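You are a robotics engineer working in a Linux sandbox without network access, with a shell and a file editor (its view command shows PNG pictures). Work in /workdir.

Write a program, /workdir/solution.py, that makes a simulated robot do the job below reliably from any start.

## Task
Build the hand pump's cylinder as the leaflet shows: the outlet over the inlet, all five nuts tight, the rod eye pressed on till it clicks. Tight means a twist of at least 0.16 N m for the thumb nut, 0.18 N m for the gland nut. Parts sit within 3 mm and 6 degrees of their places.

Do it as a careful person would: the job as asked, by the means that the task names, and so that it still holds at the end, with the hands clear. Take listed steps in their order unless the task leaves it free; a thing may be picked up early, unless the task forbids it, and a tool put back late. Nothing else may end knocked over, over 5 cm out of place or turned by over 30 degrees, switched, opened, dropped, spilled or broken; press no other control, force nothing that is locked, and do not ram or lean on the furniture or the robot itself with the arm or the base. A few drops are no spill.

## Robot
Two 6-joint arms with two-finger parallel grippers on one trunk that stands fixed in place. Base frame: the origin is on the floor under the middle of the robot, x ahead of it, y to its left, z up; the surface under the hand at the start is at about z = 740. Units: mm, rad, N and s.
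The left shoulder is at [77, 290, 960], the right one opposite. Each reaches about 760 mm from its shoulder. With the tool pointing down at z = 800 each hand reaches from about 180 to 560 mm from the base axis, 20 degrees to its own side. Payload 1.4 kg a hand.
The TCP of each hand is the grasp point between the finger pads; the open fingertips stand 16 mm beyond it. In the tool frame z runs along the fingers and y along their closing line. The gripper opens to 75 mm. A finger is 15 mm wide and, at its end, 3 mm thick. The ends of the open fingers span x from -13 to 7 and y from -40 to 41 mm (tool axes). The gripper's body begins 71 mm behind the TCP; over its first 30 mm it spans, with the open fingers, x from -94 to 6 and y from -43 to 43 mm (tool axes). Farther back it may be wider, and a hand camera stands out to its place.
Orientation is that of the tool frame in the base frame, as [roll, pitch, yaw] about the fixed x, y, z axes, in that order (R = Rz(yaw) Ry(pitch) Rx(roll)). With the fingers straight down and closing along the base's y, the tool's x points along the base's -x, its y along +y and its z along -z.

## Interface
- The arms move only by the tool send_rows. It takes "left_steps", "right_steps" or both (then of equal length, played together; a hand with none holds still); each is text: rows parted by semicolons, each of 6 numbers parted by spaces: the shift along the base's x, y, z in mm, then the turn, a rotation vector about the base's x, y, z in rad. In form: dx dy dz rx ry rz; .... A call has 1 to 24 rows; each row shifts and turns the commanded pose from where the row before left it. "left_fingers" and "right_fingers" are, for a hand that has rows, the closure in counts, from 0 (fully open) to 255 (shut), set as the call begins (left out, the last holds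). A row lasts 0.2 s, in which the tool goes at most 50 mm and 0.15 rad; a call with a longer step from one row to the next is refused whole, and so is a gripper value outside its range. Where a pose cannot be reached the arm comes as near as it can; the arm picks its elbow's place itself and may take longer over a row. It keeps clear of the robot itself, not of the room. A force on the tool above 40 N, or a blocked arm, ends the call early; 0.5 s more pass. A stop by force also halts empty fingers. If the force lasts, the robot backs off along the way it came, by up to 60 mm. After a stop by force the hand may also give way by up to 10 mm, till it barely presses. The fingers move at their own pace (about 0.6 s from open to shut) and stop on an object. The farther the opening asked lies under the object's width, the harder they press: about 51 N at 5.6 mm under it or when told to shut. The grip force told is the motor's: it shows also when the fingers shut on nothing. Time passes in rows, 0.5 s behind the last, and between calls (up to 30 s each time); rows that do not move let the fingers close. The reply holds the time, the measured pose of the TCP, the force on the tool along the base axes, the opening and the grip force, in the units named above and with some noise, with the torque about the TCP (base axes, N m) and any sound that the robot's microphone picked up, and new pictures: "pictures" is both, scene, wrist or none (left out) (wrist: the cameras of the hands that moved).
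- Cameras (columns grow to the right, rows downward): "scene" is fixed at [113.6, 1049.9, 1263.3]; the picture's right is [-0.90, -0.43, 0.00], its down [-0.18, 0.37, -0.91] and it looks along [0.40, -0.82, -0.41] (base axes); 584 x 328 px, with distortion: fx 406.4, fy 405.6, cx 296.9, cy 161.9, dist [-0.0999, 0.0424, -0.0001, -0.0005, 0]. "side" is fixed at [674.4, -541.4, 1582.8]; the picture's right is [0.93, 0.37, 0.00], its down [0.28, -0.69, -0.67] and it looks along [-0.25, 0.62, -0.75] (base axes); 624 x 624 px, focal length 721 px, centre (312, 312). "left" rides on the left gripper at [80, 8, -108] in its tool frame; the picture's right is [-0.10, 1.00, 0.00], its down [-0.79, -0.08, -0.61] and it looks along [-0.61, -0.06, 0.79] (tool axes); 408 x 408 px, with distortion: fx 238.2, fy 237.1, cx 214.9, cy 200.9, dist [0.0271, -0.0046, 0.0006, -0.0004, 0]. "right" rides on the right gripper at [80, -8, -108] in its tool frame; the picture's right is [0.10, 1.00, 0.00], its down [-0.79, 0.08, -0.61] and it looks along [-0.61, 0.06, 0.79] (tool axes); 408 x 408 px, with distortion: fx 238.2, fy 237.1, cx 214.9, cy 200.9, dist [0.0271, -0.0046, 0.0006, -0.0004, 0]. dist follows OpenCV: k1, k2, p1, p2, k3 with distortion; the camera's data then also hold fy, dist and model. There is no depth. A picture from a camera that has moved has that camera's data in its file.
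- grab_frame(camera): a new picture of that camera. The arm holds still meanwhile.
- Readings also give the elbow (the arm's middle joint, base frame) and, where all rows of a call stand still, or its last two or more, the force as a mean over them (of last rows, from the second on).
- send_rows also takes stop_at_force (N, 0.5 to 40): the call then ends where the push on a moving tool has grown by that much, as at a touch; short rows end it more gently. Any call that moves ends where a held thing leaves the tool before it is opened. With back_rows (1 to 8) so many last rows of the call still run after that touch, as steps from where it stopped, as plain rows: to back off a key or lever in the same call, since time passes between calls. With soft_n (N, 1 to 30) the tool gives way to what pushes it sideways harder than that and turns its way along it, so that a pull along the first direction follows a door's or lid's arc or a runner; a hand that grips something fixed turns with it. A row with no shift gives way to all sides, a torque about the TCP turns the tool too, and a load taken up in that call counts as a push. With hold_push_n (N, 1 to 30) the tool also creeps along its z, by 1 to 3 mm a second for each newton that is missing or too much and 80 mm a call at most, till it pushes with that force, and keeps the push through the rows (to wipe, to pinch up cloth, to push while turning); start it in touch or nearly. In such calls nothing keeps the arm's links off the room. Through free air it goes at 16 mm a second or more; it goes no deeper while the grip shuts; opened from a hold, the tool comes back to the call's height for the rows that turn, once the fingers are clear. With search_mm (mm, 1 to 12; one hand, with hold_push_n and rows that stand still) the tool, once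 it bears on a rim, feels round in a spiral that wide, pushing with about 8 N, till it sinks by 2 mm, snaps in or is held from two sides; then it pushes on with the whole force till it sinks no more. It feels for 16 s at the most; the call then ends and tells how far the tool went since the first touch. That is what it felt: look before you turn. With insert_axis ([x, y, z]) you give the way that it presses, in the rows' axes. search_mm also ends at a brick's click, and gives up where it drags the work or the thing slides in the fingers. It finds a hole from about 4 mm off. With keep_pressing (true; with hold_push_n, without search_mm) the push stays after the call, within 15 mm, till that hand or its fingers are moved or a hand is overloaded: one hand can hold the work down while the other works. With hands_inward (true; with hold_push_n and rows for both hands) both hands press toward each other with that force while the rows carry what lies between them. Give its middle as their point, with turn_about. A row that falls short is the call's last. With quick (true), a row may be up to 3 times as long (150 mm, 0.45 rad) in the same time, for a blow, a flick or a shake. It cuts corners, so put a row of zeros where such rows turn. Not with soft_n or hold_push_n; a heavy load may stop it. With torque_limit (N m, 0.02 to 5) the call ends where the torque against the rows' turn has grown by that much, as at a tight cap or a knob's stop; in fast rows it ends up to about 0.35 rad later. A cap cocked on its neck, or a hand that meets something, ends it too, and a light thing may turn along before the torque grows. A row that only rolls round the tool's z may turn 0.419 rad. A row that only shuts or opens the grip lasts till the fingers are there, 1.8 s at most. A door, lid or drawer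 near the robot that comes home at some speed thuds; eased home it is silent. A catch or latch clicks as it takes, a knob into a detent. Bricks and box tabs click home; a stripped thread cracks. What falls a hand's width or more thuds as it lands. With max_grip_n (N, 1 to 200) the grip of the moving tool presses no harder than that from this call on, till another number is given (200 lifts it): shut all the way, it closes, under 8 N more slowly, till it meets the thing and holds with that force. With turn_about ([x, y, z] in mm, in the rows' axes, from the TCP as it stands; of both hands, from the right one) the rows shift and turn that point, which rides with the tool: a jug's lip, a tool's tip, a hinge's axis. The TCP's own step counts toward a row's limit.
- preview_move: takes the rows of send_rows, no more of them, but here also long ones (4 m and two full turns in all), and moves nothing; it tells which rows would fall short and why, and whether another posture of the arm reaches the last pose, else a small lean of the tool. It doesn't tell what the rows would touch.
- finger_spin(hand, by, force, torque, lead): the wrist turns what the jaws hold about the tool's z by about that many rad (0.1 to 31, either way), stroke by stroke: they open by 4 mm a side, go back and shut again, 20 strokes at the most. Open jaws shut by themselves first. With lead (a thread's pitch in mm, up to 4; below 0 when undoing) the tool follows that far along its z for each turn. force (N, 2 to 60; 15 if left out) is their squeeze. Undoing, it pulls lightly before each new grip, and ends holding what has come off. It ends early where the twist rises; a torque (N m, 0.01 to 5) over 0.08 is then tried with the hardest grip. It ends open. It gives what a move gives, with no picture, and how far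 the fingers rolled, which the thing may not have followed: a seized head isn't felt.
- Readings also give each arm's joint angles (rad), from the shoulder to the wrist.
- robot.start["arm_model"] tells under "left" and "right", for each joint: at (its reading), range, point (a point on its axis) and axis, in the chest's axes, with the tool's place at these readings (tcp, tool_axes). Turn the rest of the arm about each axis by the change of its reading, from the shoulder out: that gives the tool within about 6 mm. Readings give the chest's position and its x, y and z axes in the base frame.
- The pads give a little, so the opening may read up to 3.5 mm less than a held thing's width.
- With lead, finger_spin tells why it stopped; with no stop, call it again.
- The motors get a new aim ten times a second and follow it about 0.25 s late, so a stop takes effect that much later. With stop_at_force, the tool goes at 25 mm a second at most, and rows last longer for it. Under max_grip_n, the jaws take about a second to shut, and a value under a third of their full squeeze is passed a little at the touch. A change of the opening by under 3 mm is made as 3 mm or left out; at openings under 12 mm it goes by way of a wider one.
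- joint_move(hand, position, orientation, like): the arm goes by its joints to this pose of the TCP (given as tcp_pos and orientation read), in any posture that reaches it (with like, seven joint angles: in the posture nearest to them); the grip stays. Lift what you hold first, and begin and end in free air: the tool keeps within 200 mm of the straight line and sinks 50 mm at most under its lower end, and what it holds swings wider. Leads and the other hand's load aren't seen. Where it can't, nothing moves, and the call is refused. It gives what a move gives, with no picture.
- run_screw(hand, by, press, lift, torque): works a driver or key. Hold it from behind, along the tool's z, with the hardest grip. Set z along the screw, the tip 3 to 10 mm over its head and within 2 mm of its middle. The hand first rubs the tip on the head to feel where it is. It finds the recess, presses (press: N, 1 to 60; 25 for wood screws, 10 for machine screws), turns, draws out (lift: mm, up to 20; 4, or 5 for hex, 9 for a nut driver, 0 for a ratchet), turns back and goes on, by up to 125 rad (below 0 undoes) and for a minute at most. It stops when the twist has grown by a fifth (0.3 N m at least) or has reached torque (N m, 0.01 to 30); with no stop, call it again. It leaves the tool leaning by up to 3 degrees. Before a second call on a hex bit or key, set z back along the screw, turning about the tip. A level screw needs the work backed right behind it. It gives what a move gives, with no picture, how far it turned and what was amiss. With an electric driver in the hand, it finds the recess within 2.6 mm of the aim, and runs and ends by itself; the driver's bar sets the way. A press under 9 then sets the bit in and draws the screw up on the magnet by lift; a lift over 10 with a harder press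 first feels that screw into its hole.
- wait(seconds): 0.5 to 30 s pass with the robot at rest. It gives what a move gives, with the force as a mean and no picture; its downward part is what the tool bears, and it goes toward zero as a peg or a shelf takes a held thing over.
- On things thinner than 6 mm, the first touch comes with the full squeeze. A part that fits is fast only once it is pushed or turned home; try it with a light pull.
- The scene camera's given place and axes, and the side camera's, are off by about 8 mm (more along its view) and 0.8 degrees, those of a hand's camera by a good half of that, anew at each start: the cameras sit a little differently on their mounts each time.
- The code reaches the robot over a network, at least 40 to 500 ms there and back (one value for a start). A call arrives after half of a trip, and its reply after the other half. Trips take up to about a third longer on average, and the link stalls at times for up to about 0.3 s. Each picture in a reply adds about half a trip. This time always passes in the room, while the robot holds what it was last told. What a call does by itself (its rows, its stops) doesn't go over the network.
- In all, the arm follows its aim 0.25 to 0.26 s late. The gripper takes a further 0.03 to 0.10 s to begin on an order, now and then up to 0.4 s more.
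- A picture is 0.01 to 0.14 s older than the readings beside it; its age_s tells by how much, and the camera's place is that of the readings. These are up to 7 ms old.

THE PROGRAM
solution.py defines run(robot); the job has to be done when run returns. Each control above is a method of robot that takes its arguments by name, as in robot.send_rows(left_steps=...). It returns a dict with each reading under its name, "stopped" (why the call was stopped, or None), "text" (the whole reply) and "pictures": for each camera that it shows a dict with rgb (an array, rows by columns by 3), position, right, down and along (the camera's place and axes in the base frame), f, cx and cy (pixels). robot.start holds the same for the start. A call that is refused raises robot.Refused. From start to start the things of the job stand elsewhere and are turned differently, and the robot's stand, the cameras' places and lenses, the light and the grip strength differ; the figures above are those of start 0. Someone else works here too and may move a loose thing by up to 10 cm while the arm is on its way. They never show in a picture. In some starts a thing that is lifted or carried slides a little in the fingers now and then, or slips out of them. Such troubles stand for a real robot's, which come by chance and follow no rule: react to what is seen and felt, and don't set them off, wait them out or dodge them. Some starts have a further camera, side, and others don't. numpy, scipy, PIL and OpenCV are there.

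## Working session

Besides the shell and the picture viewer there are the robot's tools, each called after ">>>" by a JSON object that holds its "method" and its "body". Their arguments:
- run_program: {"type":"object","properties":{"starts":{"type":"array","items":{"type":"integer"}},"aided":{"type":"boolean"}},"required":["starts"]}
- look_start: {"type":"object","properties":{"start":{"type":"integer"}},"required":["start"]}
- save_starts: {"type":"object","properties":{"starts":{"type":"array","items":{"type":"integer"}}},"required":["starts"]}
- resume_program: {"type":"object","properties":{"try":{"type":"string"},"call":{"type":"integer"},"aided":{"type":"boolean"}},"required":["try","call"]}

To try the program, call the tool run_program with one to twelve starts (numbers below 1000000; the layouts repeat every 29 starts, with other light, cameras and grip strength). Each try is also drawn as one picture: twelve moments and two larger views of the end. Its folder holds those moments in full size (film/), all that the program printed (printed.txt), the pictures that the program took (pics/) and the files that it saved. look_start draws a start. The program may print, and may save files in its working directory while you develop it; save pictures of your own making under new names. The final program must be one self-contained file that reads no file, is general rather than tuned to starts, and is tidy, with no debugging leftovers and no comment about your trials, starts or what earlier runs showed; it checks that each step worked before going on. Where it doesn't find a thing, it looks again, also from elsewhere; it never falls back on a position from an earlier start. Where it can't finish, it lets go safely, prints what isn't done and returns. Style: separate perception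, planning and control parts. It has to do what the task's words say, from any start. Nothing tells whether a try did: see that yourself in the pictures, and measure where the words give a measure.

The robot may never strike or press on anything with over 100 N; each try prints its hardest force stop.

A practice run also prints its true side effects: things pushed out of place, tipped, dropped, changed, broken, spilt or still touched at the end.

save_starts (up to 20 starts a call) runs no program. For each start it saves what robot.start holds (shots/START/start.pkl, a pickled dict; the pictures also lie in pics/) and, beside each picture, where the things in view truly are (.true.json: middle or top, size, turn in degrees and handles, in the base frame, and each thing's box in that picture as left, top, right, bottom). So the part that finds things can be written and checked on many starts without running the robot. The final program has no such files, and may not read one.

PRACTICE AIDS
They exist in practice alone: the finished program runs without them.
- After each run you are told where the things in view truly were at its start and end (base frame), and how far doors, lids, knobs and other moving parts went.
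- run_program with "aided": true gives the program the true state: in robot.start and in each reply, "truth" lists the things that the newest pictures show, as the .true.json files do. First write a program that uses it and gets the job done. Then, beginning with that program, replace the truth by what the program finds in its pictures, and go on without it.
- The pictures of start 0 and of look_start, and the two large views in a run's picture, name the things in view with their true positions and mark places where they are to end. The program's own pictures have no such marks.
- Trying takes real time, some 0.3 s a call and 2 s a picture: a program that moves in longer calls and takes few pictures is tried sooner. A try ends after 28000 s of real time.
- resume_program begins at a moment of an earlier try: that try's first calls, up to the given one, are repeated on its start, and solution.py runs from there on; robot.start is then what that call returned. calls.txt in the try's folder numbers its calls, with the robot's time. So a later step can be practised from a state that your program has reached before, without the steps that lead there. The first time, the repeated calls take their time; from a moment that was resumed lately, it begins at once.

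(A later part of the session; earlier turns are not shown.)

View /workdir/v/a.png

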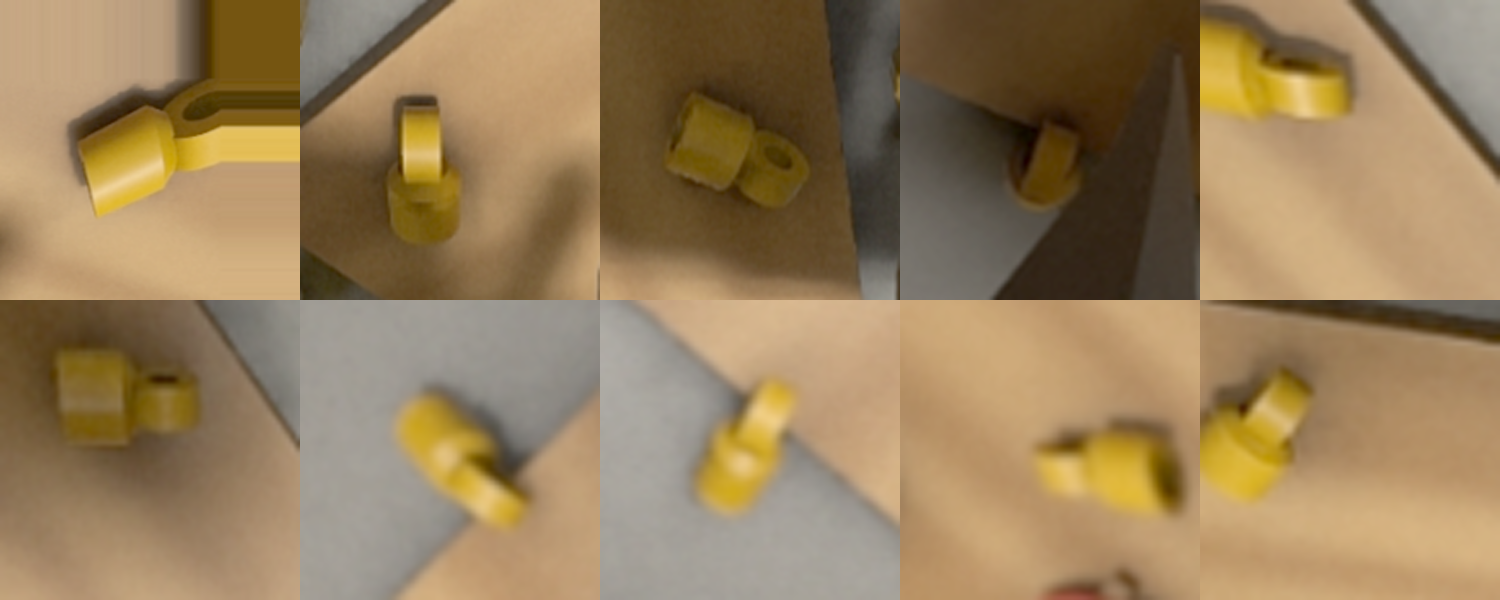

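```bash
cd /workdir; ls; ls src exp runs; wc -l src/*.py exp/*.py; cat src/a_geometry.py src/b_models.py
```

```text
exp
pics
runs
shim.sh
shots
solution.py
src
start0
truth.py
v
exp:
__pycache__
base.py
close.py
dev.py
dims.py
dims2.py
e2.py
e3.py
e4.py
e5.py
e6.py
e7.py
edges.py
errmodel.py
fitcams.py
fitdims.py
fitfinger.py
ins.py
lib.py
mock.py
nut.py
rep.py
stair.py
t1.py
t2.py
tour.py
vis.py
x1.py
x2.py

runs:
003_start0
004_start0
004_start4
004_start6
005_start0
006_start0
006_start4
007_start0
007_start4
008_start0
009_start0
010_start26
011_start26
012_start26
013_start26
014_start26
015_start26
016_start26
017_start26
018_start26
019_start26
020_start26
021_start26
022_start26
023_start26
024_start26
025_start26
026_start26

src:
a_geometry.py
b_models.py
c_estimate.py
e_plan.py
f_control.py
g_task.py
   204 src/a_geometry.py
   213 src/b_models.py
   368 src/c_estimate.py
   186 src/e_plan.py
   162 src/f_control.py
    84 src/g_task.py
    70 exp/base.py
    42 exp/close.py
    60 exp/dev.py
    28 exp/dims.py
    20 exp/dims2.py
     9 exp/e2.py
    18 exp/e3.py
    33 exp/e4.py
    19 exp/e5.py
    18 exp/e6.py
    11 exp/e7.py
   132 exp/edges.py
    35 exp/errmodel.py
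    18 exp/fitcams.py
    52 exp/fitdims.py
    56 exp/fitfinger.py
    49 exp/ins.py
    27 exp/lib.py
    36 exp/mock.py
    31 exp/nut.py
    29 exp/rep.py
    15 exp/stair.py
    28 exp/t1.py
    21 exp/t2.py
    22 exp/tour.py
    25 exp/vis.py
    14 exp/x1.py
    17 exp/x2.py
  2152 total
"""Builds the hand pump's cylinder from its loose parts.

Sections: geometry and kinematics; models of the parts and the hand; perception
(one filter for the arms' errors and the parts' poses, and the search for parts);
planning (clearance, paths, grasps); control (soft-joint motion); the task's steps.
Units are mm, rad, N and s, and poses are 4 x 4 matrices in the base frame.
"""
import itertools
from collections import namedtuple

import cv2
import numpy as np
from scipy import ndimage
from scipy.optimize import least_squares
from scipy.sparse.csgraph import shortest_path
from scipy.spatial import ConvexHull
from scipy.spatial.transform import Rotation

# ======================================================================================
# Geometry and kinematics
# ======================================================================================

EX, EY, EZ = np.eye(3)
TABLE = 740.0
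SIDE = {"left": 1, "right": -1}
JOINT_LOW = np.array([-2.583, -1.536, 0.035, -1.536, 0.035, -2.059]) + 0.105
JOINT_HIGH = np.array([3.019, 2.059, 3.054, 1.536, 3.107, 2.059]) - 0.105
FINGERS_DOWN = np.diag([-1.0, 1.0, -1.0])
UPPER_ARM, FOREARM, WRIST_DROP = 264.0, np.array([245.0, 0.0, 60.0]), 74.0
WRIST_TO_TCP = np.array([-44.0, 0.0, -166.3])


def norm(v):
    return np.linalg.norm(v, axis=-1)


def unit(v):
    return v / (norm(v)[..., None] + 1e-12)


def skew(v):
    return np.cross(np.eye(3), np.asarray(v, float)[..., None, :])


def turn(vector):
    """Rotation matrices for rotation vectors."""
    angle = norm(vector)[..., None, None] + 1e-12
    k = skew(vector) / angle
    return np.eye(3) + np.sin(angle) * k + (1 - np.cos(angle)) * k @ k


def about(axis, angle):
    return turn(np.asarray(angle, float)[..., None] * axis)


def turn_vector(R):
    return Rotation.from_matrix(R).as_rotvec()


def turn_between(a, b):
    """The shortest rotation that takes direction a to direction b."""
    axis = np.cross(a, b)
    return turn(unit(axis + 1e-9 * EX) * np.arctan2(norm(axis), a @ b))


def wrap(angle, period=2 * np.pi):
    return (angle + period / 2) % period - period / 2


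def pose(p=(0, 0, 0), R=np.eye(3)):
    p = np.asarray(p, float)
    T = np.zeros(np.broadcast_shapes(p.shape[:-1], R.shape[:-2]) + (4, 4))
    T[..., :3, :3], T[..., :3, 3], T[..., 3, 3] = R, p, 1
    return T


def origin(T):
    return T[..., :3, 3]


def axes(T):
    return T[..., :3, :3]


def yaw_of(T):
    return np.arctan2(T[..., 1, 0], T[..., 0, 0])


def inverse(T):
    R = np.swapaxes(axes(T), -1, -2)
    return pose(-(R @ origin(T)[..., None])[..., 0], R)


def apply(T, points):
    """Points (n x 3, or one) carried by a pose or by each of a stack of poses."""
    points = np.asarray(points, float)
    if points.ndim == 1:
        return axes(T) @ points + origin(T)
    return points @ np.swapaxes(axes(T), -1, -2) + origin(T)[..., None, :]


def shifted(T, shift):
    return pose(origin(T) + shift, axes(T))


def nudged(T, motion):
    """The pose shifted by motion[:3] and turned about its own origin by motion[3:]."""
    return pose(origin(T) + motion[..., :3], turn(motion[..., 3:]) @ axes(T))


def motion_between(A, B):
    return np.r_[origin(B) - origin(A), turn_vector(axes(B) @ axes(A).T)]


def lever(offset):
    """Carries a small motion from one point to the point at this offset from it."""
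    L = np.eye(6)
    L[:3, 3:] = -skew(offset)
    return L


def arm_base(hand):
    return np.array([60.0, 300.0 * SIDE[hand], 960.0])


def heading(hand, point):
    offset = np.asarray(point)[..., :2] - arm_base(hand)[:2]
    return np.arctan2(offset[..., 1], offset[..., 0])


def reach_of(hand, point):
    return norm(np.asarray(point)[..., :2] - arm_base(hand)[:2])


def tool_axes(yaw, pitch=0.0, roll=0.0):
    """Fingers down, then leaning toward the direction yaw by pitch, the camera behind."""
    return about(EZ, yaw) @ about(EY, -np.asarray(pitch)) @ about(EZ, roll) @ FINGERS_DOWN


def chain(hand, q):
    """A point on each joint's axis, each axis, and the tool's pose."""
    s, q = SIDE[hand], np.moveaxis(np.asarray(q, float), -1, 0)
    R1 = about(EZ, -s * q[0])
    R2 = R1 @ about(EY, q[1])
    R3 = R2 @ about(EY, q[2] - np.pi / 2)
    R4 = R3 @ about(EY, q[3] - np.pi / 2)
    R5 = R4 @ about(EX, s * (q[4] - np.pi / 2))
    R6 = R5 @ about(EZ, s * q[5])
    shoulder = arm_base(hand) + 20 * R1[..., 0]
    elbow = shoulder + UPPER_ARM * R2[..., 2]
    fore = elbow + R3 @ FOREARM
    wrist = fore - WRIST_DROP * R4[..., 2]
    points = np.stack([shoulder - 20 * R1[..., 0], shoulder, elbow, fore, wrist, wrist], -2)
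    spins = np.stack([-s * R1[..., 2], R1[..., 1], R1[..., 1], R1[..., 1],
                      s * R4[..., 0], s * R5[..., 2]], -2)
    return points, spins, pose(wrist + R6 @ WRIST_TO_TCP, R6 @ FINGERS_DOWN)


def forward(hand, q):
    return chain(hand, q)[2]


def jacobian(hand, q):
    points, spins, T = chain(hand, q)
    return np.vstack([np.cross(spins, origin(T) - points).T, spins.T])


def joints_for(hand, T):
    """Joint angles for tool poses; NaN where the arm is too short."""
    s, R = SIDE[hand], axes(T) @ FINGERS_DOWN
    wrist = origin(T) - R @ WRIST_TO_TCP - arm_base(hand)
    yaw = np.arctan2(wrist[..., 1], wrist[..., 0])
    M = about(EZ, -yaw) @ R
    lean = np.arcsin(np.clip(-M[..., 1, 2], -1, 1))
    pitch = np.arctan2(M[..., 0, 2], M[..., 2, 2])
    roll = np.arctan2(M[..., 1, 0], M[..., 1, 1])
    r = norm(wrist[..., :2]) - 20 + WRIST_DROP * np.sin(pitch)
    z = wrist[..., 2] + WRIST_DROP * np.cos(pitch)
    fore = norm(FOREARM)
    cosine = (r * r + z * z - UPPER_ARM ** 2 - fore ** 2) / (2 * UPPER_ARM * fore)
    bend = np.arccos(np.where(abs(cosine) < 1, cosine, np.nan))
    q2 = np.arctan2(r, z) - np.arctan2(fore * np.sin(bend), UPPER_ARM + fore * cosine)
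    q3 = bend + np.arctan2(FOREARM[2], FOREARM[0])
    return np.stack([-s * yaw, q2, q3, pitch - q2 - q3 + np.pi, s * lean + np.pi / 2, s * roll], -1)


def joint_room(q):
    """Distance to the nearest joint limit or to the stretched elbow; negative if beyond."""
    room = np.minimum(q - JOINT_LOW, JOINT_HIGH - q).min(-1)
    return np.nan_to_num(np.minimum(room, q[..., 2] - 0.45), nan=-1.0)


def gravity_torque(hand, q):
    """What the links' weight puts on each joint, in N m."""
    points, spins, T = chain(hand, q)
    p = np.moveaxis(points, -2, 0)
    masses = [(1.47, (p[1] + p[2]) / 2), (0.98, (p[2] + p[3]) / 2), (0.47, 0.3 * p[3] + 0.7 * p[4]),
              (0.4, p[4] + 20 * T[..., :3, 2]), (0.7, p[4] + 80 * T[..., :3, 2])]
    torque = np.zeros(np.shape(q))
    for link, (mass, centre) in enumerate(masses):
        moment = np.cross(centre[..., None, :] - points, -9.81e-3 * mass * EZ)
        torque += (moment * spins).sum(-1) * (np.arange(6) <= link + 1)
    return torque


# ======================================================================================
# Models of the parts and of the hand
# ======================================================================================


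def along_segment(a, b, step):
    """Evenly spread points on a segment, and its direction at each."""
    a, b = np.asarray(a, float), np.asarray(b, float)
    count = max(1, int(round(norm(b - a) / step)))
    return a + (np.arange(count)[:, None] + 0.5) / count * (b - a), np.tile(unit(b - a), (count, 1))


def joined(pieces):
    """One array of points and one of directions out of several such pairs."""
    pieces = list(pieces) + [(np.zeros((0, 3)), np.zeros((0, 3)))]
    return np.vstack([p[0] for p in pieces]), np.vstack([p[1] for p in pieces])


class Tube:
    """A cylinder, bored or solid, round the z axis of its frame."""

    def __init__(self, radius, low, high, bore=0.0, frame=pose(), opaque=True, rims=(True, True)):
        self.radius, self.low, self.high, self.bore = radius, low, high, bore
        self.frame, self.into, self.opaque, self.rims = frame, inverse(frame), opaque, rims

    def edges(self, eye, step):
        """Points and directions of the outline that an eye at this place sees."""
        eye, pieces = apply(self.into, eye), []

        def rim(radius, z, whole):
            count = max(10, int(2 * np.pi * radius / step))
            angle = (np.arange(count) + 0.5) * 2 * np.pi / count
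            out = np.c_[np.cos(angle), np.sin(angle), 0 * angle]
            out = out if whole else out[out @ eye > radius]
            pieces.append((radius * out + z * EZ, np.cross(EZ, out)))

        ends = (self.low, eye[2] < self.low), (self.high, eye[2] > self.high)
        for shown, (z, facing) in zip(self.rims, ends):
            if shown:
                rim(self.radius, z, facing or not self.opaque)
                if self.bore and facing:
                    rim(self.bore, z, True)
        if norm(eye[:2]) > 1.05 * self.radius and self.high > self.low:
            for sign in (1, -1):
                angle = np.arctan2(eye[1], eye[0]) + sign * np.arccos(self.radius / norm(eye[:2]))
                foot = self.radius * np.array([np.cos(angle), np.sin(angle), 0])
                pieces.append(along_segment(foot + self.low * EZ, foot + self.high * EZ, step))
        points, directions = joined(pieces)
        return apply(self.frame, points), directions @ axes(self.frame).T

    def hides(self, points, eye, grow):
        """Which points this shape, grown by some mm, hides from the eye."""
        if not self.opaque or self.bore > 15 or self.high == self.low:
            return np.zeros(len(points), bool)
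        p = apply(self.into, points)
        d = apply(self.into, eye) - p + 1e-9
        a = (d[:, :2] ** 2).sum(1)
        b = (p[:, :2] * d[:, :2]).sum(1) / a
        spread = b * b - ((p[:, :2] ** 2).sum(1) - (self.radius + grow) ** 2) / a
        half = np.sqrt(np.maximum(spread, 0))
        ends = (np.array([[self.low - grow], [self.high + grow]]) - p[:, 2]) / d[:, 2]
        enter = np.maximum(np.maximum(-b - half, ends.min(0)), 0)
        return (spread > 0) & (enter < np.minimum(np.minimum(half - b, ends.max(0)), 1))

    def distance(self, points):
        p = apply(self.into, points)
        r = norm(p[:, :2])
        across = np.maximum(r - self.radius, self.bore - r) if self.bore > 15 else r - self.radius
        d = np.stack([across, np.maximum(self.low - p[:, 2], p[:, 2] - self.high)], -1)
        return norm(np.maximum(d, 0)) + np.minimum(d.max(-1), 0)

    def surface(self, step):
        count = max(6, int(2 * np.pi * self.radius / step))
        angle, z = np.meshgrid(np.arange(count) * 2 * np.pi / count,
                               np.linspace(self.low, self.high, 2 + int((self.high - self.low) / step)))
        points = np.stack([self.radius * np.cos(angle), self.radius * np.sin(angle), z], -1)
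        return apply(self.frame, points.reshape(-1, 3))


class Ball:
    def __init__(self, radius):
        self.radius, self.centre = radius, radius * EZ

    def edges(self, eye, step):
        sight, ratio = unit(eye - self.centre), min(self.radius / norm(eye - self.centre), 1)
        count = max(10, int(2 * np.pi * self.radius / step))
        out = about(sight, np.arange(count) * 2 * np.pi / count) @ unit(np.cross(sight, [0.3, 0.1, 0.01]))
        points = self.centre + self.radius * (ratio * sight + np.sqrt(1 - ratio ** 2) * out)
        return points, np.cross(sight, out)

    def hides(self, points, eye, grow):
        d = eye - points
        t = np.clip(((self.centre - points) * d).sum(1) / (d * d).sum(1), 0, 1)
        return norm(points + d * t[:, None] - self.centre) < self.radius + grow

    def distance(self, points):
        return norm(points - self.centre) - self.radius

    def surface(self, step):
        ways = np.array([v for v in itertools.product((-1.0, 0.0, 1.0), repeat=3) if any(v)])
        return self.centre + self.radius * unit(ways)


class Solid:
    """A convex solid, given by its corners."""

    def __init__(self, corners):
        self.corners = np.array(corners, float)
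        self.planes = np.unique(ConvexHull(self.corners).equations.round(6), axis=0)
        on = abs(self.corners @ self.planes[:, :3].T + self.planes[:, 3]) < 1e-2
        self.ridges = [(i, j, on[i] & on[j]) for i, j in itertools.combinations(range(len(on)), 2)
                       if (on[i] & on[j]).sum() > 1]

    def edges(self, eye, step):
        facing = self.planes @ np.r_[eye, 1] > 0
        return joined(along_segment(self.corners[i], self.corners[j], step)
                      for i, j, faces in self.ridges if facing[faces].any())

    def hides(self, points, eye, grow):
        height = points @ self.planes[:, :3].T + self.planes[:, 3] - grow
        rate = (eye - points) @ self.planes[:, :3].T + 1e-9
        t = -height / rate
        return np.where(rate < 0, t, 0).max(1, initial=0) < np.where(rate > 0, t, 1).min(1, initial=1)

    def distance(self, points):
        return (points @ self.planes[:, :3].T + self.planes[:, 3]).max(1)

    def surface(self, step):
        ridges = joined(along_segment(self.corners[i], self.corners[j], step) for i, j, _ in self.ridges)
        return np.vstack([self.corners, ridges[0]])


def block(xs, ys, zs):
    return Solid(list(itertools.product(xs, ys, zs)))


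def pipe(height):
    return Tube(5.6, 45, 70, frame=pose(height * EZ, about(EY, np.pi / 2)), rims=(False, True))


# Each part's frame lies in the middle of its underside, with z up as it is built in.
# The pipes of the foot and of the head point along x.
ROD_PLACES = np.array([[34.0, 34, 0], [-34, 34, 0], [-34, -34, 0], [34, -34, 0]])
PLATE_TOP, BOSS_TOP, ROD_TOP, BOARD_TOP = 22.9, 44.0, 168.0, 12.0
EYE_RING = pose(24 * EZ, about(EX, np.pi / 2))
SHAPES = {
    "foot": [block((-44.5, 44.5), (-44.5, 44.5), (0.5, PLATE_TOP)), Tube(22.5, PLATE_TOP, 42.5), pipe(13.0),
             Tube(20.9, 42.5, BOSS_TOP, 10.0, rims=(False, True))]
    + [Tube(2.8, PLATE_TOP, ROD_TOP, frame=pose(place)) for place in ROD_PLACES],
    "ball": [Ball(9.2)],
    "barrel seal": [Tube(28.4, 0, 4, 23.0)],
    "barrel": [Tube(26.7, 0, 115, 23.0, opaque=False)],
    "piston": [Tube(22.4, 0, 15), Tube(4.7, 15, 163)],
    "disc": [Tube(19.0, 0, 4, 5.5)],
    "head": [block((-45, 45), (-45, 45), (5, 18.8)), Tube(9.8, 18.8, 35, 5.6), pipe(11.8)]
    + [Tube(4.0, 18.8, 18.8, frame=pose(place), rims=(False, True)) for place in ROD_PLACES],
    "thumb nut": [Tube(11.1, 4, 14, 2.9), Tube(6.5, 0, 4, rims=(False, False))],
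    "gland seal": [Tube(9.8, 0, 5, 5.6)],
    "gland nut": [Tube(14.4, 0, 17, 5.2)],
    "buffer": [Tube(11.8, 0, 10, 5.2)],
    "eye": [Tube(9.0, 0, 17), Tube(8.0, -3, 3, 4.0, frame=EYE_RING)],
    "board": [block((-115, 115), (-95, 95), (0, BOARD_TOP))],
}
SURFACE = {kind: np.vstack([shape.surface(7.0) for shape in shapes]) for kind, shapes in SHAPES.items()}

# A finger's section at each level z of the tool frame: x of its back and front, and its thickness.
FINGER = np.array([[16.0, -6, 5, 2.7], [2, -18.6, 5, 5.2], [-11, -30, 5, 7.6],
                   [-40, -58, 5.3, 19.5], [-55, -88, 6, 24]])
# The line of a finger that its own camera sees against the background; y counts from the pad.
FINGER_LINE = np.array([[-47.0, 2.0, -29.6], [-18.6, 0.15, 1.9], [-5.6, 0.1, 15.8], [4.3, 0.15, 16.1],
                        [4.95, 2.7, 16.5], [5.1, 7.6, -11.3], [5.3, 22.3, -47.2]])
FINGER_SOLIDS = [Solid([(x, y, z) for z, back, front, thick in FINGER[i:i + 2]
                        for x in (back, front) for y in (0, thick)]) for i in range(len(FINGER) - 1)]
PALM = block((-94, 7), (-70, 70), (-110, -55))
MOUNTS = {"left": pose([79.3, 7.8, -108.1], turn(np.array([-0.4965, -0.5472, 1.6017]))),
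          "right": pose([79.3, -9.0, -108.0], turn(np.array([-0.5336, -0.4836, 1.4156])))}


def hand_spheres(hand, width):
    """The hand as spheres in the tool frame: rows of x, y, z and radius."""
    rows = []
    for z in np.r_[16:-12:-4.0, -15:-56:-5.0]:
        back, front, thick = (np.interp(-z, -FINGER[:, 0], FINGER[:, k]) for k in (1, 2, 3))
        xs, ys = np.linspace(back, front, int((front - back) / 5) + 2), np.linspace(0, thick, int(thick / 4.5) + 2)
        rows += [(x, side * (width / 2 + y), z, 0) for x in xs for y in ys for side in (1, -1)
                 if x in (back, front) or y in (0, thick)]
    half = max(46, width / 2 + 25)
    rows += [(x, y, z, 6) for x in np.linspace(-88, 0, 11) for y in np.linspace(6 - half, half - 6, 11)
             for z in (-62, -76, -90) if z == -62 or x in (-88, 0) or abs(y) > half - 7]
    rows += [(-45, 0, z, 34) for z in (-105, -130, -155, -180)]
    rows += [(x, 8 * SIDE[hand], -122, 9) for x in range(0, 70, 12)] + [(83, 8 * SIDE[hand], -116, 17)]
    return np.array(rows, float)


class FingerPair:
    """Both fingers at some opening, as the hand's own camera sees them."""

    def __init__(self, width):
        self.width = width

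    def edges(self, eye, step):
        lines = [(FINGER_LINE + EY * self.width / 2) * [1, side, 1] for side in (1, -1)]
        return joined(along_segment(a, b, step / 3 if norm(b - a) < 13 else step)
                      for line in lines for a, b in zip(line, line[1:]))

    def hides(self, points, eye, grow):
        hidden = PALM.hides(points, eye, grow)
        for side, solid in itertools.product((1, -1), FINGER_SOLIDS):
            mirror, gap = np.array([1, side, 1]), EY * self.width / 2
            hidden |= solid.hides(points * mirror - gap, eye * mirror - gap, grow)
        return hidden
```

```bash
cd /workdir; cat src/c_estimate.py
```

```text
# ======================================================================================
# Perception: pictures, outlines laid on their edges, and the filter
# ======================================================================================

Reading = namedtuple("Reading", "joints slack width")  # slack: each joint's side of its backlash
Outline = namedtuple("Outline", "points directions")
Fit = namedtuple("Fit", "motion information pull quality count surprise")
DIRECTIONS = 12


def sample(image, pixels):
    pixels = pixels.astype(np.float32)
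    return cv2.remap(image, pixels[..., 0], pixels[..., 1], cv2.INTER_LINEAR, borderMode=cv2.BORDER_REPLICATE)


class View:
    """A hand camera's picture with the readings that go with it."""

    def __init__(self, hand, picture, reading):
        self.hand, self.reading, self.rgb = hand, reading, np.asarray(picture["rgb"])
        self.focal = np.array([picture["f"], picture.get("fy", picture["f"])])
        self.centre = np.array([picture["cx"], picture["cy"]])
        self.distortion = np.array(picture.get("dist", np.zeros(5)), float)
        self.size = np.array(self.rgb.shape[1::-1])
        self.smooth = cv2.GaussianBlur(self.rgb.astype(np.float32), (0, 0), 0.6)
        self.grain = float(np.median(self.contrast(self.smooth[:, 1:], self.smooth[:, :-1])))
        self._maps = None

    @staticmethod
    def contrast(a, b):
        return norm(a - b) / ((a + b).mean(-1) / 2 + 25)

    def strength(self, contrast):
        """From 0 for the picture's grain to 1 for a clear edge."""
        return np.clip((contrast - 1.5 * self.grain) / (0.07 + 1.5 * self.grain), 0, 1)

    def pixels(self, camera, points):
        local = (points - origin(camera)) @ axes(camera)
        depth = np.maximum(local[..., 2], 1)
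        x, y = local[..., 0] / depth, local[..., 1] / depth
        r = np.minimum(x * x + y * y, 3)
        k1, k2, p1, p2, k3 = self.distortion
        gain = 1 + r * (k1 + r * (k2 + r * k3))
        bent = np.stack([x * gain + 2 * p1 * x * y + p2 * (r + 2 * x * x),
                         y * gain + p1 * (r + 2 * y * y) + 2 * p2 * x * y], -1)
        return bent * self.focal + self.centre

    def on_plane(self, camera, pixels, z):
        """Where the rays of these pixels meet the level plane at height z."""
        matrix = np.array([[self.focal[0], 0, self.centre[0]], [0, self.focal[1], self.centre[1]], [0, 0, 1]])
        flat = cv2.undistortPoints(np.asarray(pixels, float).reshape(-1, 1, 2), matrix, self.distortion)[:, 0]
        rays = np.c_[flat, np.ones(len(flat))] @ axes(camera).T
        return origin(camera) + rays * ((z - camera[2, 3]) / np.minimum(rays[:, 2], -1e-3))[:, None]

    def inside(self, pixels, border=4):
        return ((pixels > border) & (pixels < self.size - 1 - border)).all(-1)

    def projected(self, camera, outline):
        """An outline's pixels, and the normals to it in the picture."""
        pixels = self.pixels(camera, outline.points)
        along = unit(self.pixels(camera, outline.points + 0.1 * outline.directions) - pixels)
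        return pixels, np.c_[along[:, 1], -along[:, 0]]

    def flow(self, camera, points, pivot):
        """How the points' pixels move with a small motion about the pivot: n x 2 x 6."""
        here = self.pixels(camera, points)
        shift = np.stack([(self.pixels(camera, points + 0.01 * e) - here) / 0.01 for e in np.eye(3)], -1)
        return np.concatenate([shift, -shift @ skew(points - pivot)], -1)

    def edge_maps(self):
        """For each direction of a normal, how well an edge with that normal passes each pixel."""
        if self._maps is None:
            image = cv2.GaussianBlur(self.smooth, (0, 0), 0.7)
            level = image.mean(2, keepdims=True) + 25
            gx, gy = (cv2.Sobel(image, -1, *order) / 6 / level for order in ((1, 0), (0, 1)))
            angles = np.arange(DIRECTIONS) * np.pi / DIRECTIONS
            slopes = np.stack([norm(gx * np.cos(a) + gy * np.sin(a)) for a in angles])
            alignment = (slopes / (slopes.max(0) + 1e-6)) ** 4
            self._maps = (255 * self.strength(slopes) * alignment).astype(np.uint8)
        return self._maps

    def edge_score(self, pixels, normals):
        """The mean edge evidence under outlines (the last but one axis runs along each)."""
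        slot = np.round(np.arctan2(normals[..., 1], normals[..., 0]) / np.pi * DIRECTIONS).astype(int)
        at = np.clip(np.round(pixels).astype(int), 0, self.size - 1)
        return self.edge_maps()[slot % DIRECTIONS, at[..., 1], at[..., 0]].mean(-1) / 255

    def nearest_edges(self, pixels, normals, reach):
        """For each pixel the offset along its normal to the likeliest edge, and that edge's strength."""
        steps = np.arange(-reach - 1, reach + 1.01, 0.5)
        grid = pixels[:, None] + normals[:, None] * steps[:, None]
        along = np.c_[-normals[:, 1], normals[:, 0]][:, None]
        profile = sum(sample(self.smooth, grid + k * along) for k in (-1, 0, 1)) / 3
        slope = norm(profile[:, 2:] - profile[:, :-2])
        contrast = self.contrast(profile[:, 2:], profile[:, :-2])[:, 1:-1]
        peak = (slope[:, 1:-1] >= slope[:, :-2]) & (slope[:, 1:-1] > slope[:, 2:])
        merit = peak * np.minimum(contrast, 0.3) ** 0.7 * np.exp(-0.5 * (steps[2:-2] / (0.6 * reach)) ** 2)
        row, best = np.arange(len(pixels)), merit.argmax(1)
        a, b, c = (slope[row, best + k] for k in range(3))
        offset = steps[2:-2][best] + 0.25 * (a - c) / np.minimum(a - 2 * b + c, -1e-6)
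        strength = self.strength(contrast[row, best]) * (merit[row, best] > 0)
        return np.where(strength > 0, offset, 0), strength


def moved(outline, pivot, motion):
    R = turn(motion[3:])
    return Outline((outline.points - pivot) @ R.T + pivot + motion[:3], outline.directions @ R.T)


def coarse_motions(view, camera, outline, pivot, spread, count, budget=6000):
    """The best few motions of an outline on a grid that covers three sigmas of the spread."""
    every = 1 + len(outline.points) // 150
    outline = Outline(outline.points[::every], outline.directions[::every])
    pixels, normals = view.projected(camera, outline)
    values, vectors = np.linalg.eigh(spread)
    root = vectors * np.sqrt(np.maximum(values, 0))
    flow = view.flow(camera, outline.points, pivot) @ root
    across = (flow * normals[..., None]).sum(1)
    values, vectors = np.linalg.eigh(across.T @ across / len(across))
    sigma, cell = np.sqrt(np.maximum(values, 1e-9)), 0.9
    while np.prod(2 * (3.2 * sigma // cell) + 1) > 2 * budget:
        cell *= 1.1
    ticks = [np.arange(-(3.2 * s // cell), 3.2 * s // cell + 1) * cell / s for s in sigma]
    grid = np.stack(np.meshgrid(*ticks), -1).reshape(-1, 6)
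    grid = grid[norm(grid) < 3.6]
    shifts = (grid @ vectors.T @ flow.reshape(-1, 6).T).reshape(len(grid), -1, 2)
    score = view.edge_score(pixels + shifts, normals) - 0.008 * (grid ** 2).sum(1)
    motions = []
    while len(motions) < count and np.isfinite(score.max()):
        best = score.argmax()
        motions.append(root @ vectors @ grid[best])
        score[norm((grid - grid[best]) * sigma) < 2.5 * cell] = -np.inf
    return motions


def refined(view, camera, outline, pivot, spread, motion):
    """Lays an outline on the nearest edges, starting from a motion; the spread is the prior."""
    prior = np.linalg.inv(spread + np.diag([1e-4] * 3 + [1e-9] * 3))
    for reach in (3.5, 2.5, 2.0, 1.5):
        here = moved(outline, pivot, motion)
        pixels, normals = view.projected(camera, here)
        offset, strength = view.nearest_edges(pixels, normals, reach)
        J = (view.flow(camera, here.points, pivot + motion[:3]) * normals[..., None]).sum(1)
        step = np.zeros(6)
        for _ in range(4):
            weight = strength / (1 + ((offset - J @ step) / (0.3 * reach)) ** 2) / 0.6 ** 2
            information, pull = J.T @ (J * weight[:, None]), J.T @ (weight * (offset + J @ motion))
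            step = np.linalg.solve(information + prior, pull) - motion
        motion = motion + step
    quality = np.mean(strength * np.exp(-0.5 * ((offset - J @ step) / 0.7) ** 2))
    return Fit(motion, information, pull, quality, len(offset), motion @ prior @ motion)


class Calibration:
    """How an arm truly stands, given what its motors read."""

    BASE, OFFSET, LOCAL, BACKLASH, SAG, MOUNT = (slice(6 * k, 6 * k + 6) for k in range(6))
    MEAN = np.r_[np.zeros(4), -0.015, np.zeros(13), -0.0031, -0.0005, -0.0003, -0.0011, -0.0022, -0.0016,
                 0, 0.0006, 0.0002, 0.0065, 0.005, 0, np.zeros(6)]
    SIGMA = np.r_[10, 8, 5, 0.004, 0.01, 0.004, 0.012, 0.012, 0.012, 0.045, 0.035, 0.035,
                  np.full(6, 0.0016), np.full(6, 0.0008), 1e-5, 0.0006, 0.0006, 0.0025, 0.002, 1e-5,
                  6, 5, 6, 0.005, 0.005, 0.005]

    def __init__(self, hand, slots, mount):
        self.hand, self.slots, self.nominal_mount = hand, slots, mount
        self.values = self.MEAN.copy()
        self.last_joints = np.zeros(6)

    def base(self):
        centre = pose(arm_base(self.hand))
        return nudged(centre, self.values[self.BASE]) @ inverse(centre)

    def mount(self):
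        return nudged(self.nominal_mount, self.values[self.MOUNT])

    def offsets(self, q, slack):
        v = self.values
        return (v[self.OFFSET] + v[self.LOCAL] + v[self.BACKLASH] * slack
                + v[self.SAG] * gravity_torque(self.hand, q))

    def tool(self, q, slack=0.0):
        """The tool's true pose at these readings."""
        return self.base() @ forward(self.hand, q + self.offsets(q, slack))

    def joints(self, T):
        """The readings at which the tool truly has this pose, with the backlash at its middle."""
        q = joints_for(self.hand, inverse(self.base()) @ T)
        return q - self.offsets(q - self.values[self.OFFSET], 0.0)

    def nearest_joints(self, T, guess):
        """The readings within the limits that bring the tool nearest to a pose, its place first."""
        low, high = np.maximum(JOINT_LOW + 0.005, [-9, -9, 0.45, -9, -9, -9]), JOINT_HIGH - 0.005
        return least_squares(lambda q: motion_between(self.tool(q), T) * [1, 1, 1, 40, 40, 40],
                             np.clip(guess, low + 1e-4, high - 1e-4), bounds=(low, high), max_nfev=20).x

    def tool_gradient(self, reading):
        """How the tool's true pose changes with the values: 6 x 36."""
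        q = reading.joints
        J = jacobian(self.hand, q + self.offsets(q, reading.slack))
        return np.hstack([lever(origin(forward(self.hand, q)) - arm_base(self.hand)), J, J, J * reading.slack,
                          J * gravity_torque(self.hand, q), np.zeros((6, 6))])


class Thing:
    """A part with its pose in the frame of its carrier: a hand's name, another thing, or None."""

    def __init__(self, kind, slots, shapes=None):
        self.kind, self.slots, self.shapes = kind, slots, shapes or SHAPES[kind]
        self.carrier, self.local, self.surface = None, pose(), SURFACE.get(kind)


class World:
    """A Kalman filter over both arms' errors and the poses of all things."""

    ARM_SLOTS, MOST_THINGS = 36, 20

    def __init__(self, mounts):
        self.arms = {hand: Calibration(hand, slice(i * self.ARM_SLOTS, (i + 1) * self.ARM_SLOTS), mounts[hand])
                     for i, hand in enumerate(SIDE)}
        self.things, self.readings = [], {}
        self.covariance = np.zeros((2 * self.ARM_SLOTS + 6 * self.MOST_THINGS,) * 2)
        for arm in self.arms.values():
            self.forget(arm.slots, np.diag(arm.SIGMA ** 2))

    def forget(self, slots, covariance):
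        self.covariance[slots, :] = self.covariance[:, slots] = 0
        self.covariance[slots, slots] = covariance

    def add(self, kind, T, shift, tilt, spin=0.0):
        used = {thing.slots.start for thing in self.things}
        start = next(s for s in range(2 * self.ARM_SLOTS, len(self.covariance), 6) if s not in used)
        self.things.append(Thing(kind, slice(start, start + 6)))
        self.place(self.things[-1], T, shift, tilt, spin)
        return self.things[-1]

    def place(self, thing, T, shift, tilt, spin=0.0, carrier=None):
        """Sets a pose anew; the sigmas are along and about the carrier's axes."""
        thing.carrier, thing.local = carrier, T
        self.forget(thing.slots, np.diag(np.r_[shift * np.ones(3), tilt, tilt, spin] ** 2))

    def loosen(self, thing, shift, tilt=0.0, spin=0.0):
        self.covariance[thing.slots, thing.slots] += np.diag(np.r_[shift * np.ones(3), tilt, tilt, spin] ** 2)

    def every(self, kind):
        return [thing for thing in self.things if thing.kind == kind]

    def the(self, kind):
        return self.every(kind)[0]

    def held_by(self, hand):
        return [thing for thing in self.things if thing.carrier == hand]

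    def note(self, hand, reading):
        """Takes a new reading; what was learnt of an arm's local error fades as it moves on."""
        arm, self.readings[hand] = self.arms[hand], reading
        keep = np.exp(-0.05 - norm(reading.joints - arm.last_joints) / 0.8)
        local = np.arange(arm.slots.start, arm.slots.stop)[arm.LOCAL]
        arm.last_joints = reading.joints
        arm.values[arm.LOCAL] *= keep
        self.covariance[local, :] *= keep
        self.covariance[:, local] *= keep
        self.covariance[local, local] += (1 - keep ** 2) * arm.SIGMA[arm.LOCAL] ** 2

    def pose_of(self, body):
        """The pose of a thing, of a hand's tool, or of the base (None)."""
        if isinstance(body, Thing):
            return self.pose_of(body.carrier) @ body.local
        return pose() if body is None else self.arms[body].tool(*self.readings[body][:2])

    def camera_of(self, view):
        arm = self.arms[view.hand]
        return arm.tool(*view.reading[:2]) @ arm.mount()

    def gradient(self, body, pivot):
        """How a body moves about the pivot with the filter's state."""
        G = np.zeros((6, len(self.covariance)))
        if isinstance(body, Thing):
            G = self.gradient(body.carrier, pivot)
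            into_base = np.kron(np.eye(2), axes(self.pose_of(body.carrier)))
            G[:, body.slots] += lever(pivot - origin(self.pose_of(body))) @ into_base
        elif body is not None:
            arm = self.arms[body]
            G[:, arm.slots] = lever(pivot - origin(self.pose_of(body))) @ arm.tool_gradient(self.readings[body])
        return G

    def gradient_in_view(self, view, body, pivot):
        """The same, as the view's camera sees it."""
        arm, G = self.arms[view.hand], self.gradient(body, pivot) - self.gradient(view.hand, pivot)
        into_base = np.kron(np.eye(2), axes(self.pose_of(view.hand)))
        G[:, arm.slots][:, arm.MOUNT] -= lever(pivot - origin(self.camera_of(view))) @ into_base
        return G

    def outline(self, view, shapes, T, own=None, spacing=3.5):
        """The outline of shapes at a pose, without what the fingers or other things hide."""
        camera, tool = self.camera_of(view), self.arms[view.hand].tool(*view.reading[:2])
        eye = apply(inverse(T), origin(camera))
        step = max(norm(eye), 90) / view.focal[0] * spacing
        pieces = [shape.edges(eye, step) for shape in shapes]
        points, directions = joined(pieces)
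        source = np.repeat(np.arange(len(pieces)), [len(piece[0]) for piece in pieces])
        shown = view.inside(view.pixels(camera, apply(T, points)))
        for k, shape in enumerate(shapes):
            if shown.any() and len(shapes) > 1:
                shown[shown] &= (source[shown] == k) | ~shape.hides(points[shown], eye, -0.4)
        points, directions = apply(T, points[shown]), directions[shown] @ axes(T).T
        screens = [(thing.shapes, self.pose_of(thing), 0.8 if thing.carrier == view.hand else -0.8)
                   for thing in self.things if thing is not own]
        screens.append(([FingerPair(view.reading.width)], tool, 0.3 if own in self.held_by(view.hand) else 1.5))
        for screen, frame, grow in screens if own != view.hand else screens[:-1]:
            into = inverse(frame)
            for shape in screen if len(points) else ():
                shown = ~shape.hides(apply(into, points), apply(into, origin(camera)), grow)
                points, directions = points[shown], directions[shown]
        return Outline(points, directions)

    def match(self, view, shapes, T, spread, own=None, tries=2):
        """The best fit of shapes near a pose, or None if too little of them is in sight."""
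        camera, outline = self.camera_of(view), self.outline(view, shapes, T, own)
        if len(outline.points) < 10:
            return None
        fits = []
        for motion in coarse_motions(view, camera, outline, origin(T), spread, tries):
            if norm(motion[:3]) + 50 * norm(motion[3:]) > 3:
                there = self.outline(view, shapes, nudged(T, motion), own)
                outline = moved(there, origin(T) + motion[:3], -motion)
            if len(outline.points) >= 10:
                fits.append(refined(view, camera, outline, origin(T), spread, motion))
        return max(fits, key=lambda fit: fit.quality - 0.006 * fit.surprise, default=None)

    def correct(self, G, information, pull):
        """The filter's update for a measurement of G times the state's error."""
        cross = self.covariance @ G.T
        gain = cross @ np.linalg.inv(np.eye(len(G)) + information @ G @ cross)
        self.covariance -= gain @ information @ cross.T
        self.covariance = (self.covariance + self.covariance.T) / 2
        change = gain @ pull
        for arm in self.arms.values():
            arm.values += change[arm.slots]
        for thing in self.things:
            thing.local = nudged(thing.local, change[thing.slots])

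    def measure(self, view, body, least=0.4):
        """Fits a thing (or the hand's own fingers) in a view, and learns from a good fit."""
        T = self.pose_of(body)
        shapes = body.shapes if isinstance(body, Thing) else [FingerPair(view.reading.width)]
        size = np.ptp(body.surface, axis=0).max() / 2 if isinstance(body, Thing) else 200.0
        sight = origin(T) - origin(self.camera_of(view))
        pixel = norm(sight) / view.focal[0]
        blur = np.diag([(0.1 + 0.15 * pixel) ** 2] * 3 + [(0.002 + 0.3 * pixel / size) ** 2] * 3)
        blur[:3, :3] += np.outer(sight, sight) * (0.3 * pixel / size) ** 2
        G = self.gradient_in_view(view, body, origin(T))
        fit = self.match(view, shapes, T, G @ self.covariance @ G.T + blur, body)
        if fit and fit.quality > least and fit.surprise < 25:
            damping = np.linalg.inv(np.eye(6) + fit.information @ blur)
            self.correct(G, damping @ fit.information, damping @ fit.pull)
        return fit

    def observe(self, view, fingers=False):
        """Learns from all things in a view, the large and near ones first; gives their fits."""
        self.note(view.hand, view.reading)
        if fingers:
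            self.measure(view, view.hand, 0.55)
        eye = origin(self.camera_of(view))
        ranked = sorted(self.things, key=lambda thing: norm(origin(self.pose_of(thing)) - eye)
                        / np.ptp(thing.surface, axis=0).max())
        return {thing: self.measure(view, thing) for thing in ranked if thing.carrier not in set(SIDE) - {view.hand}}
```

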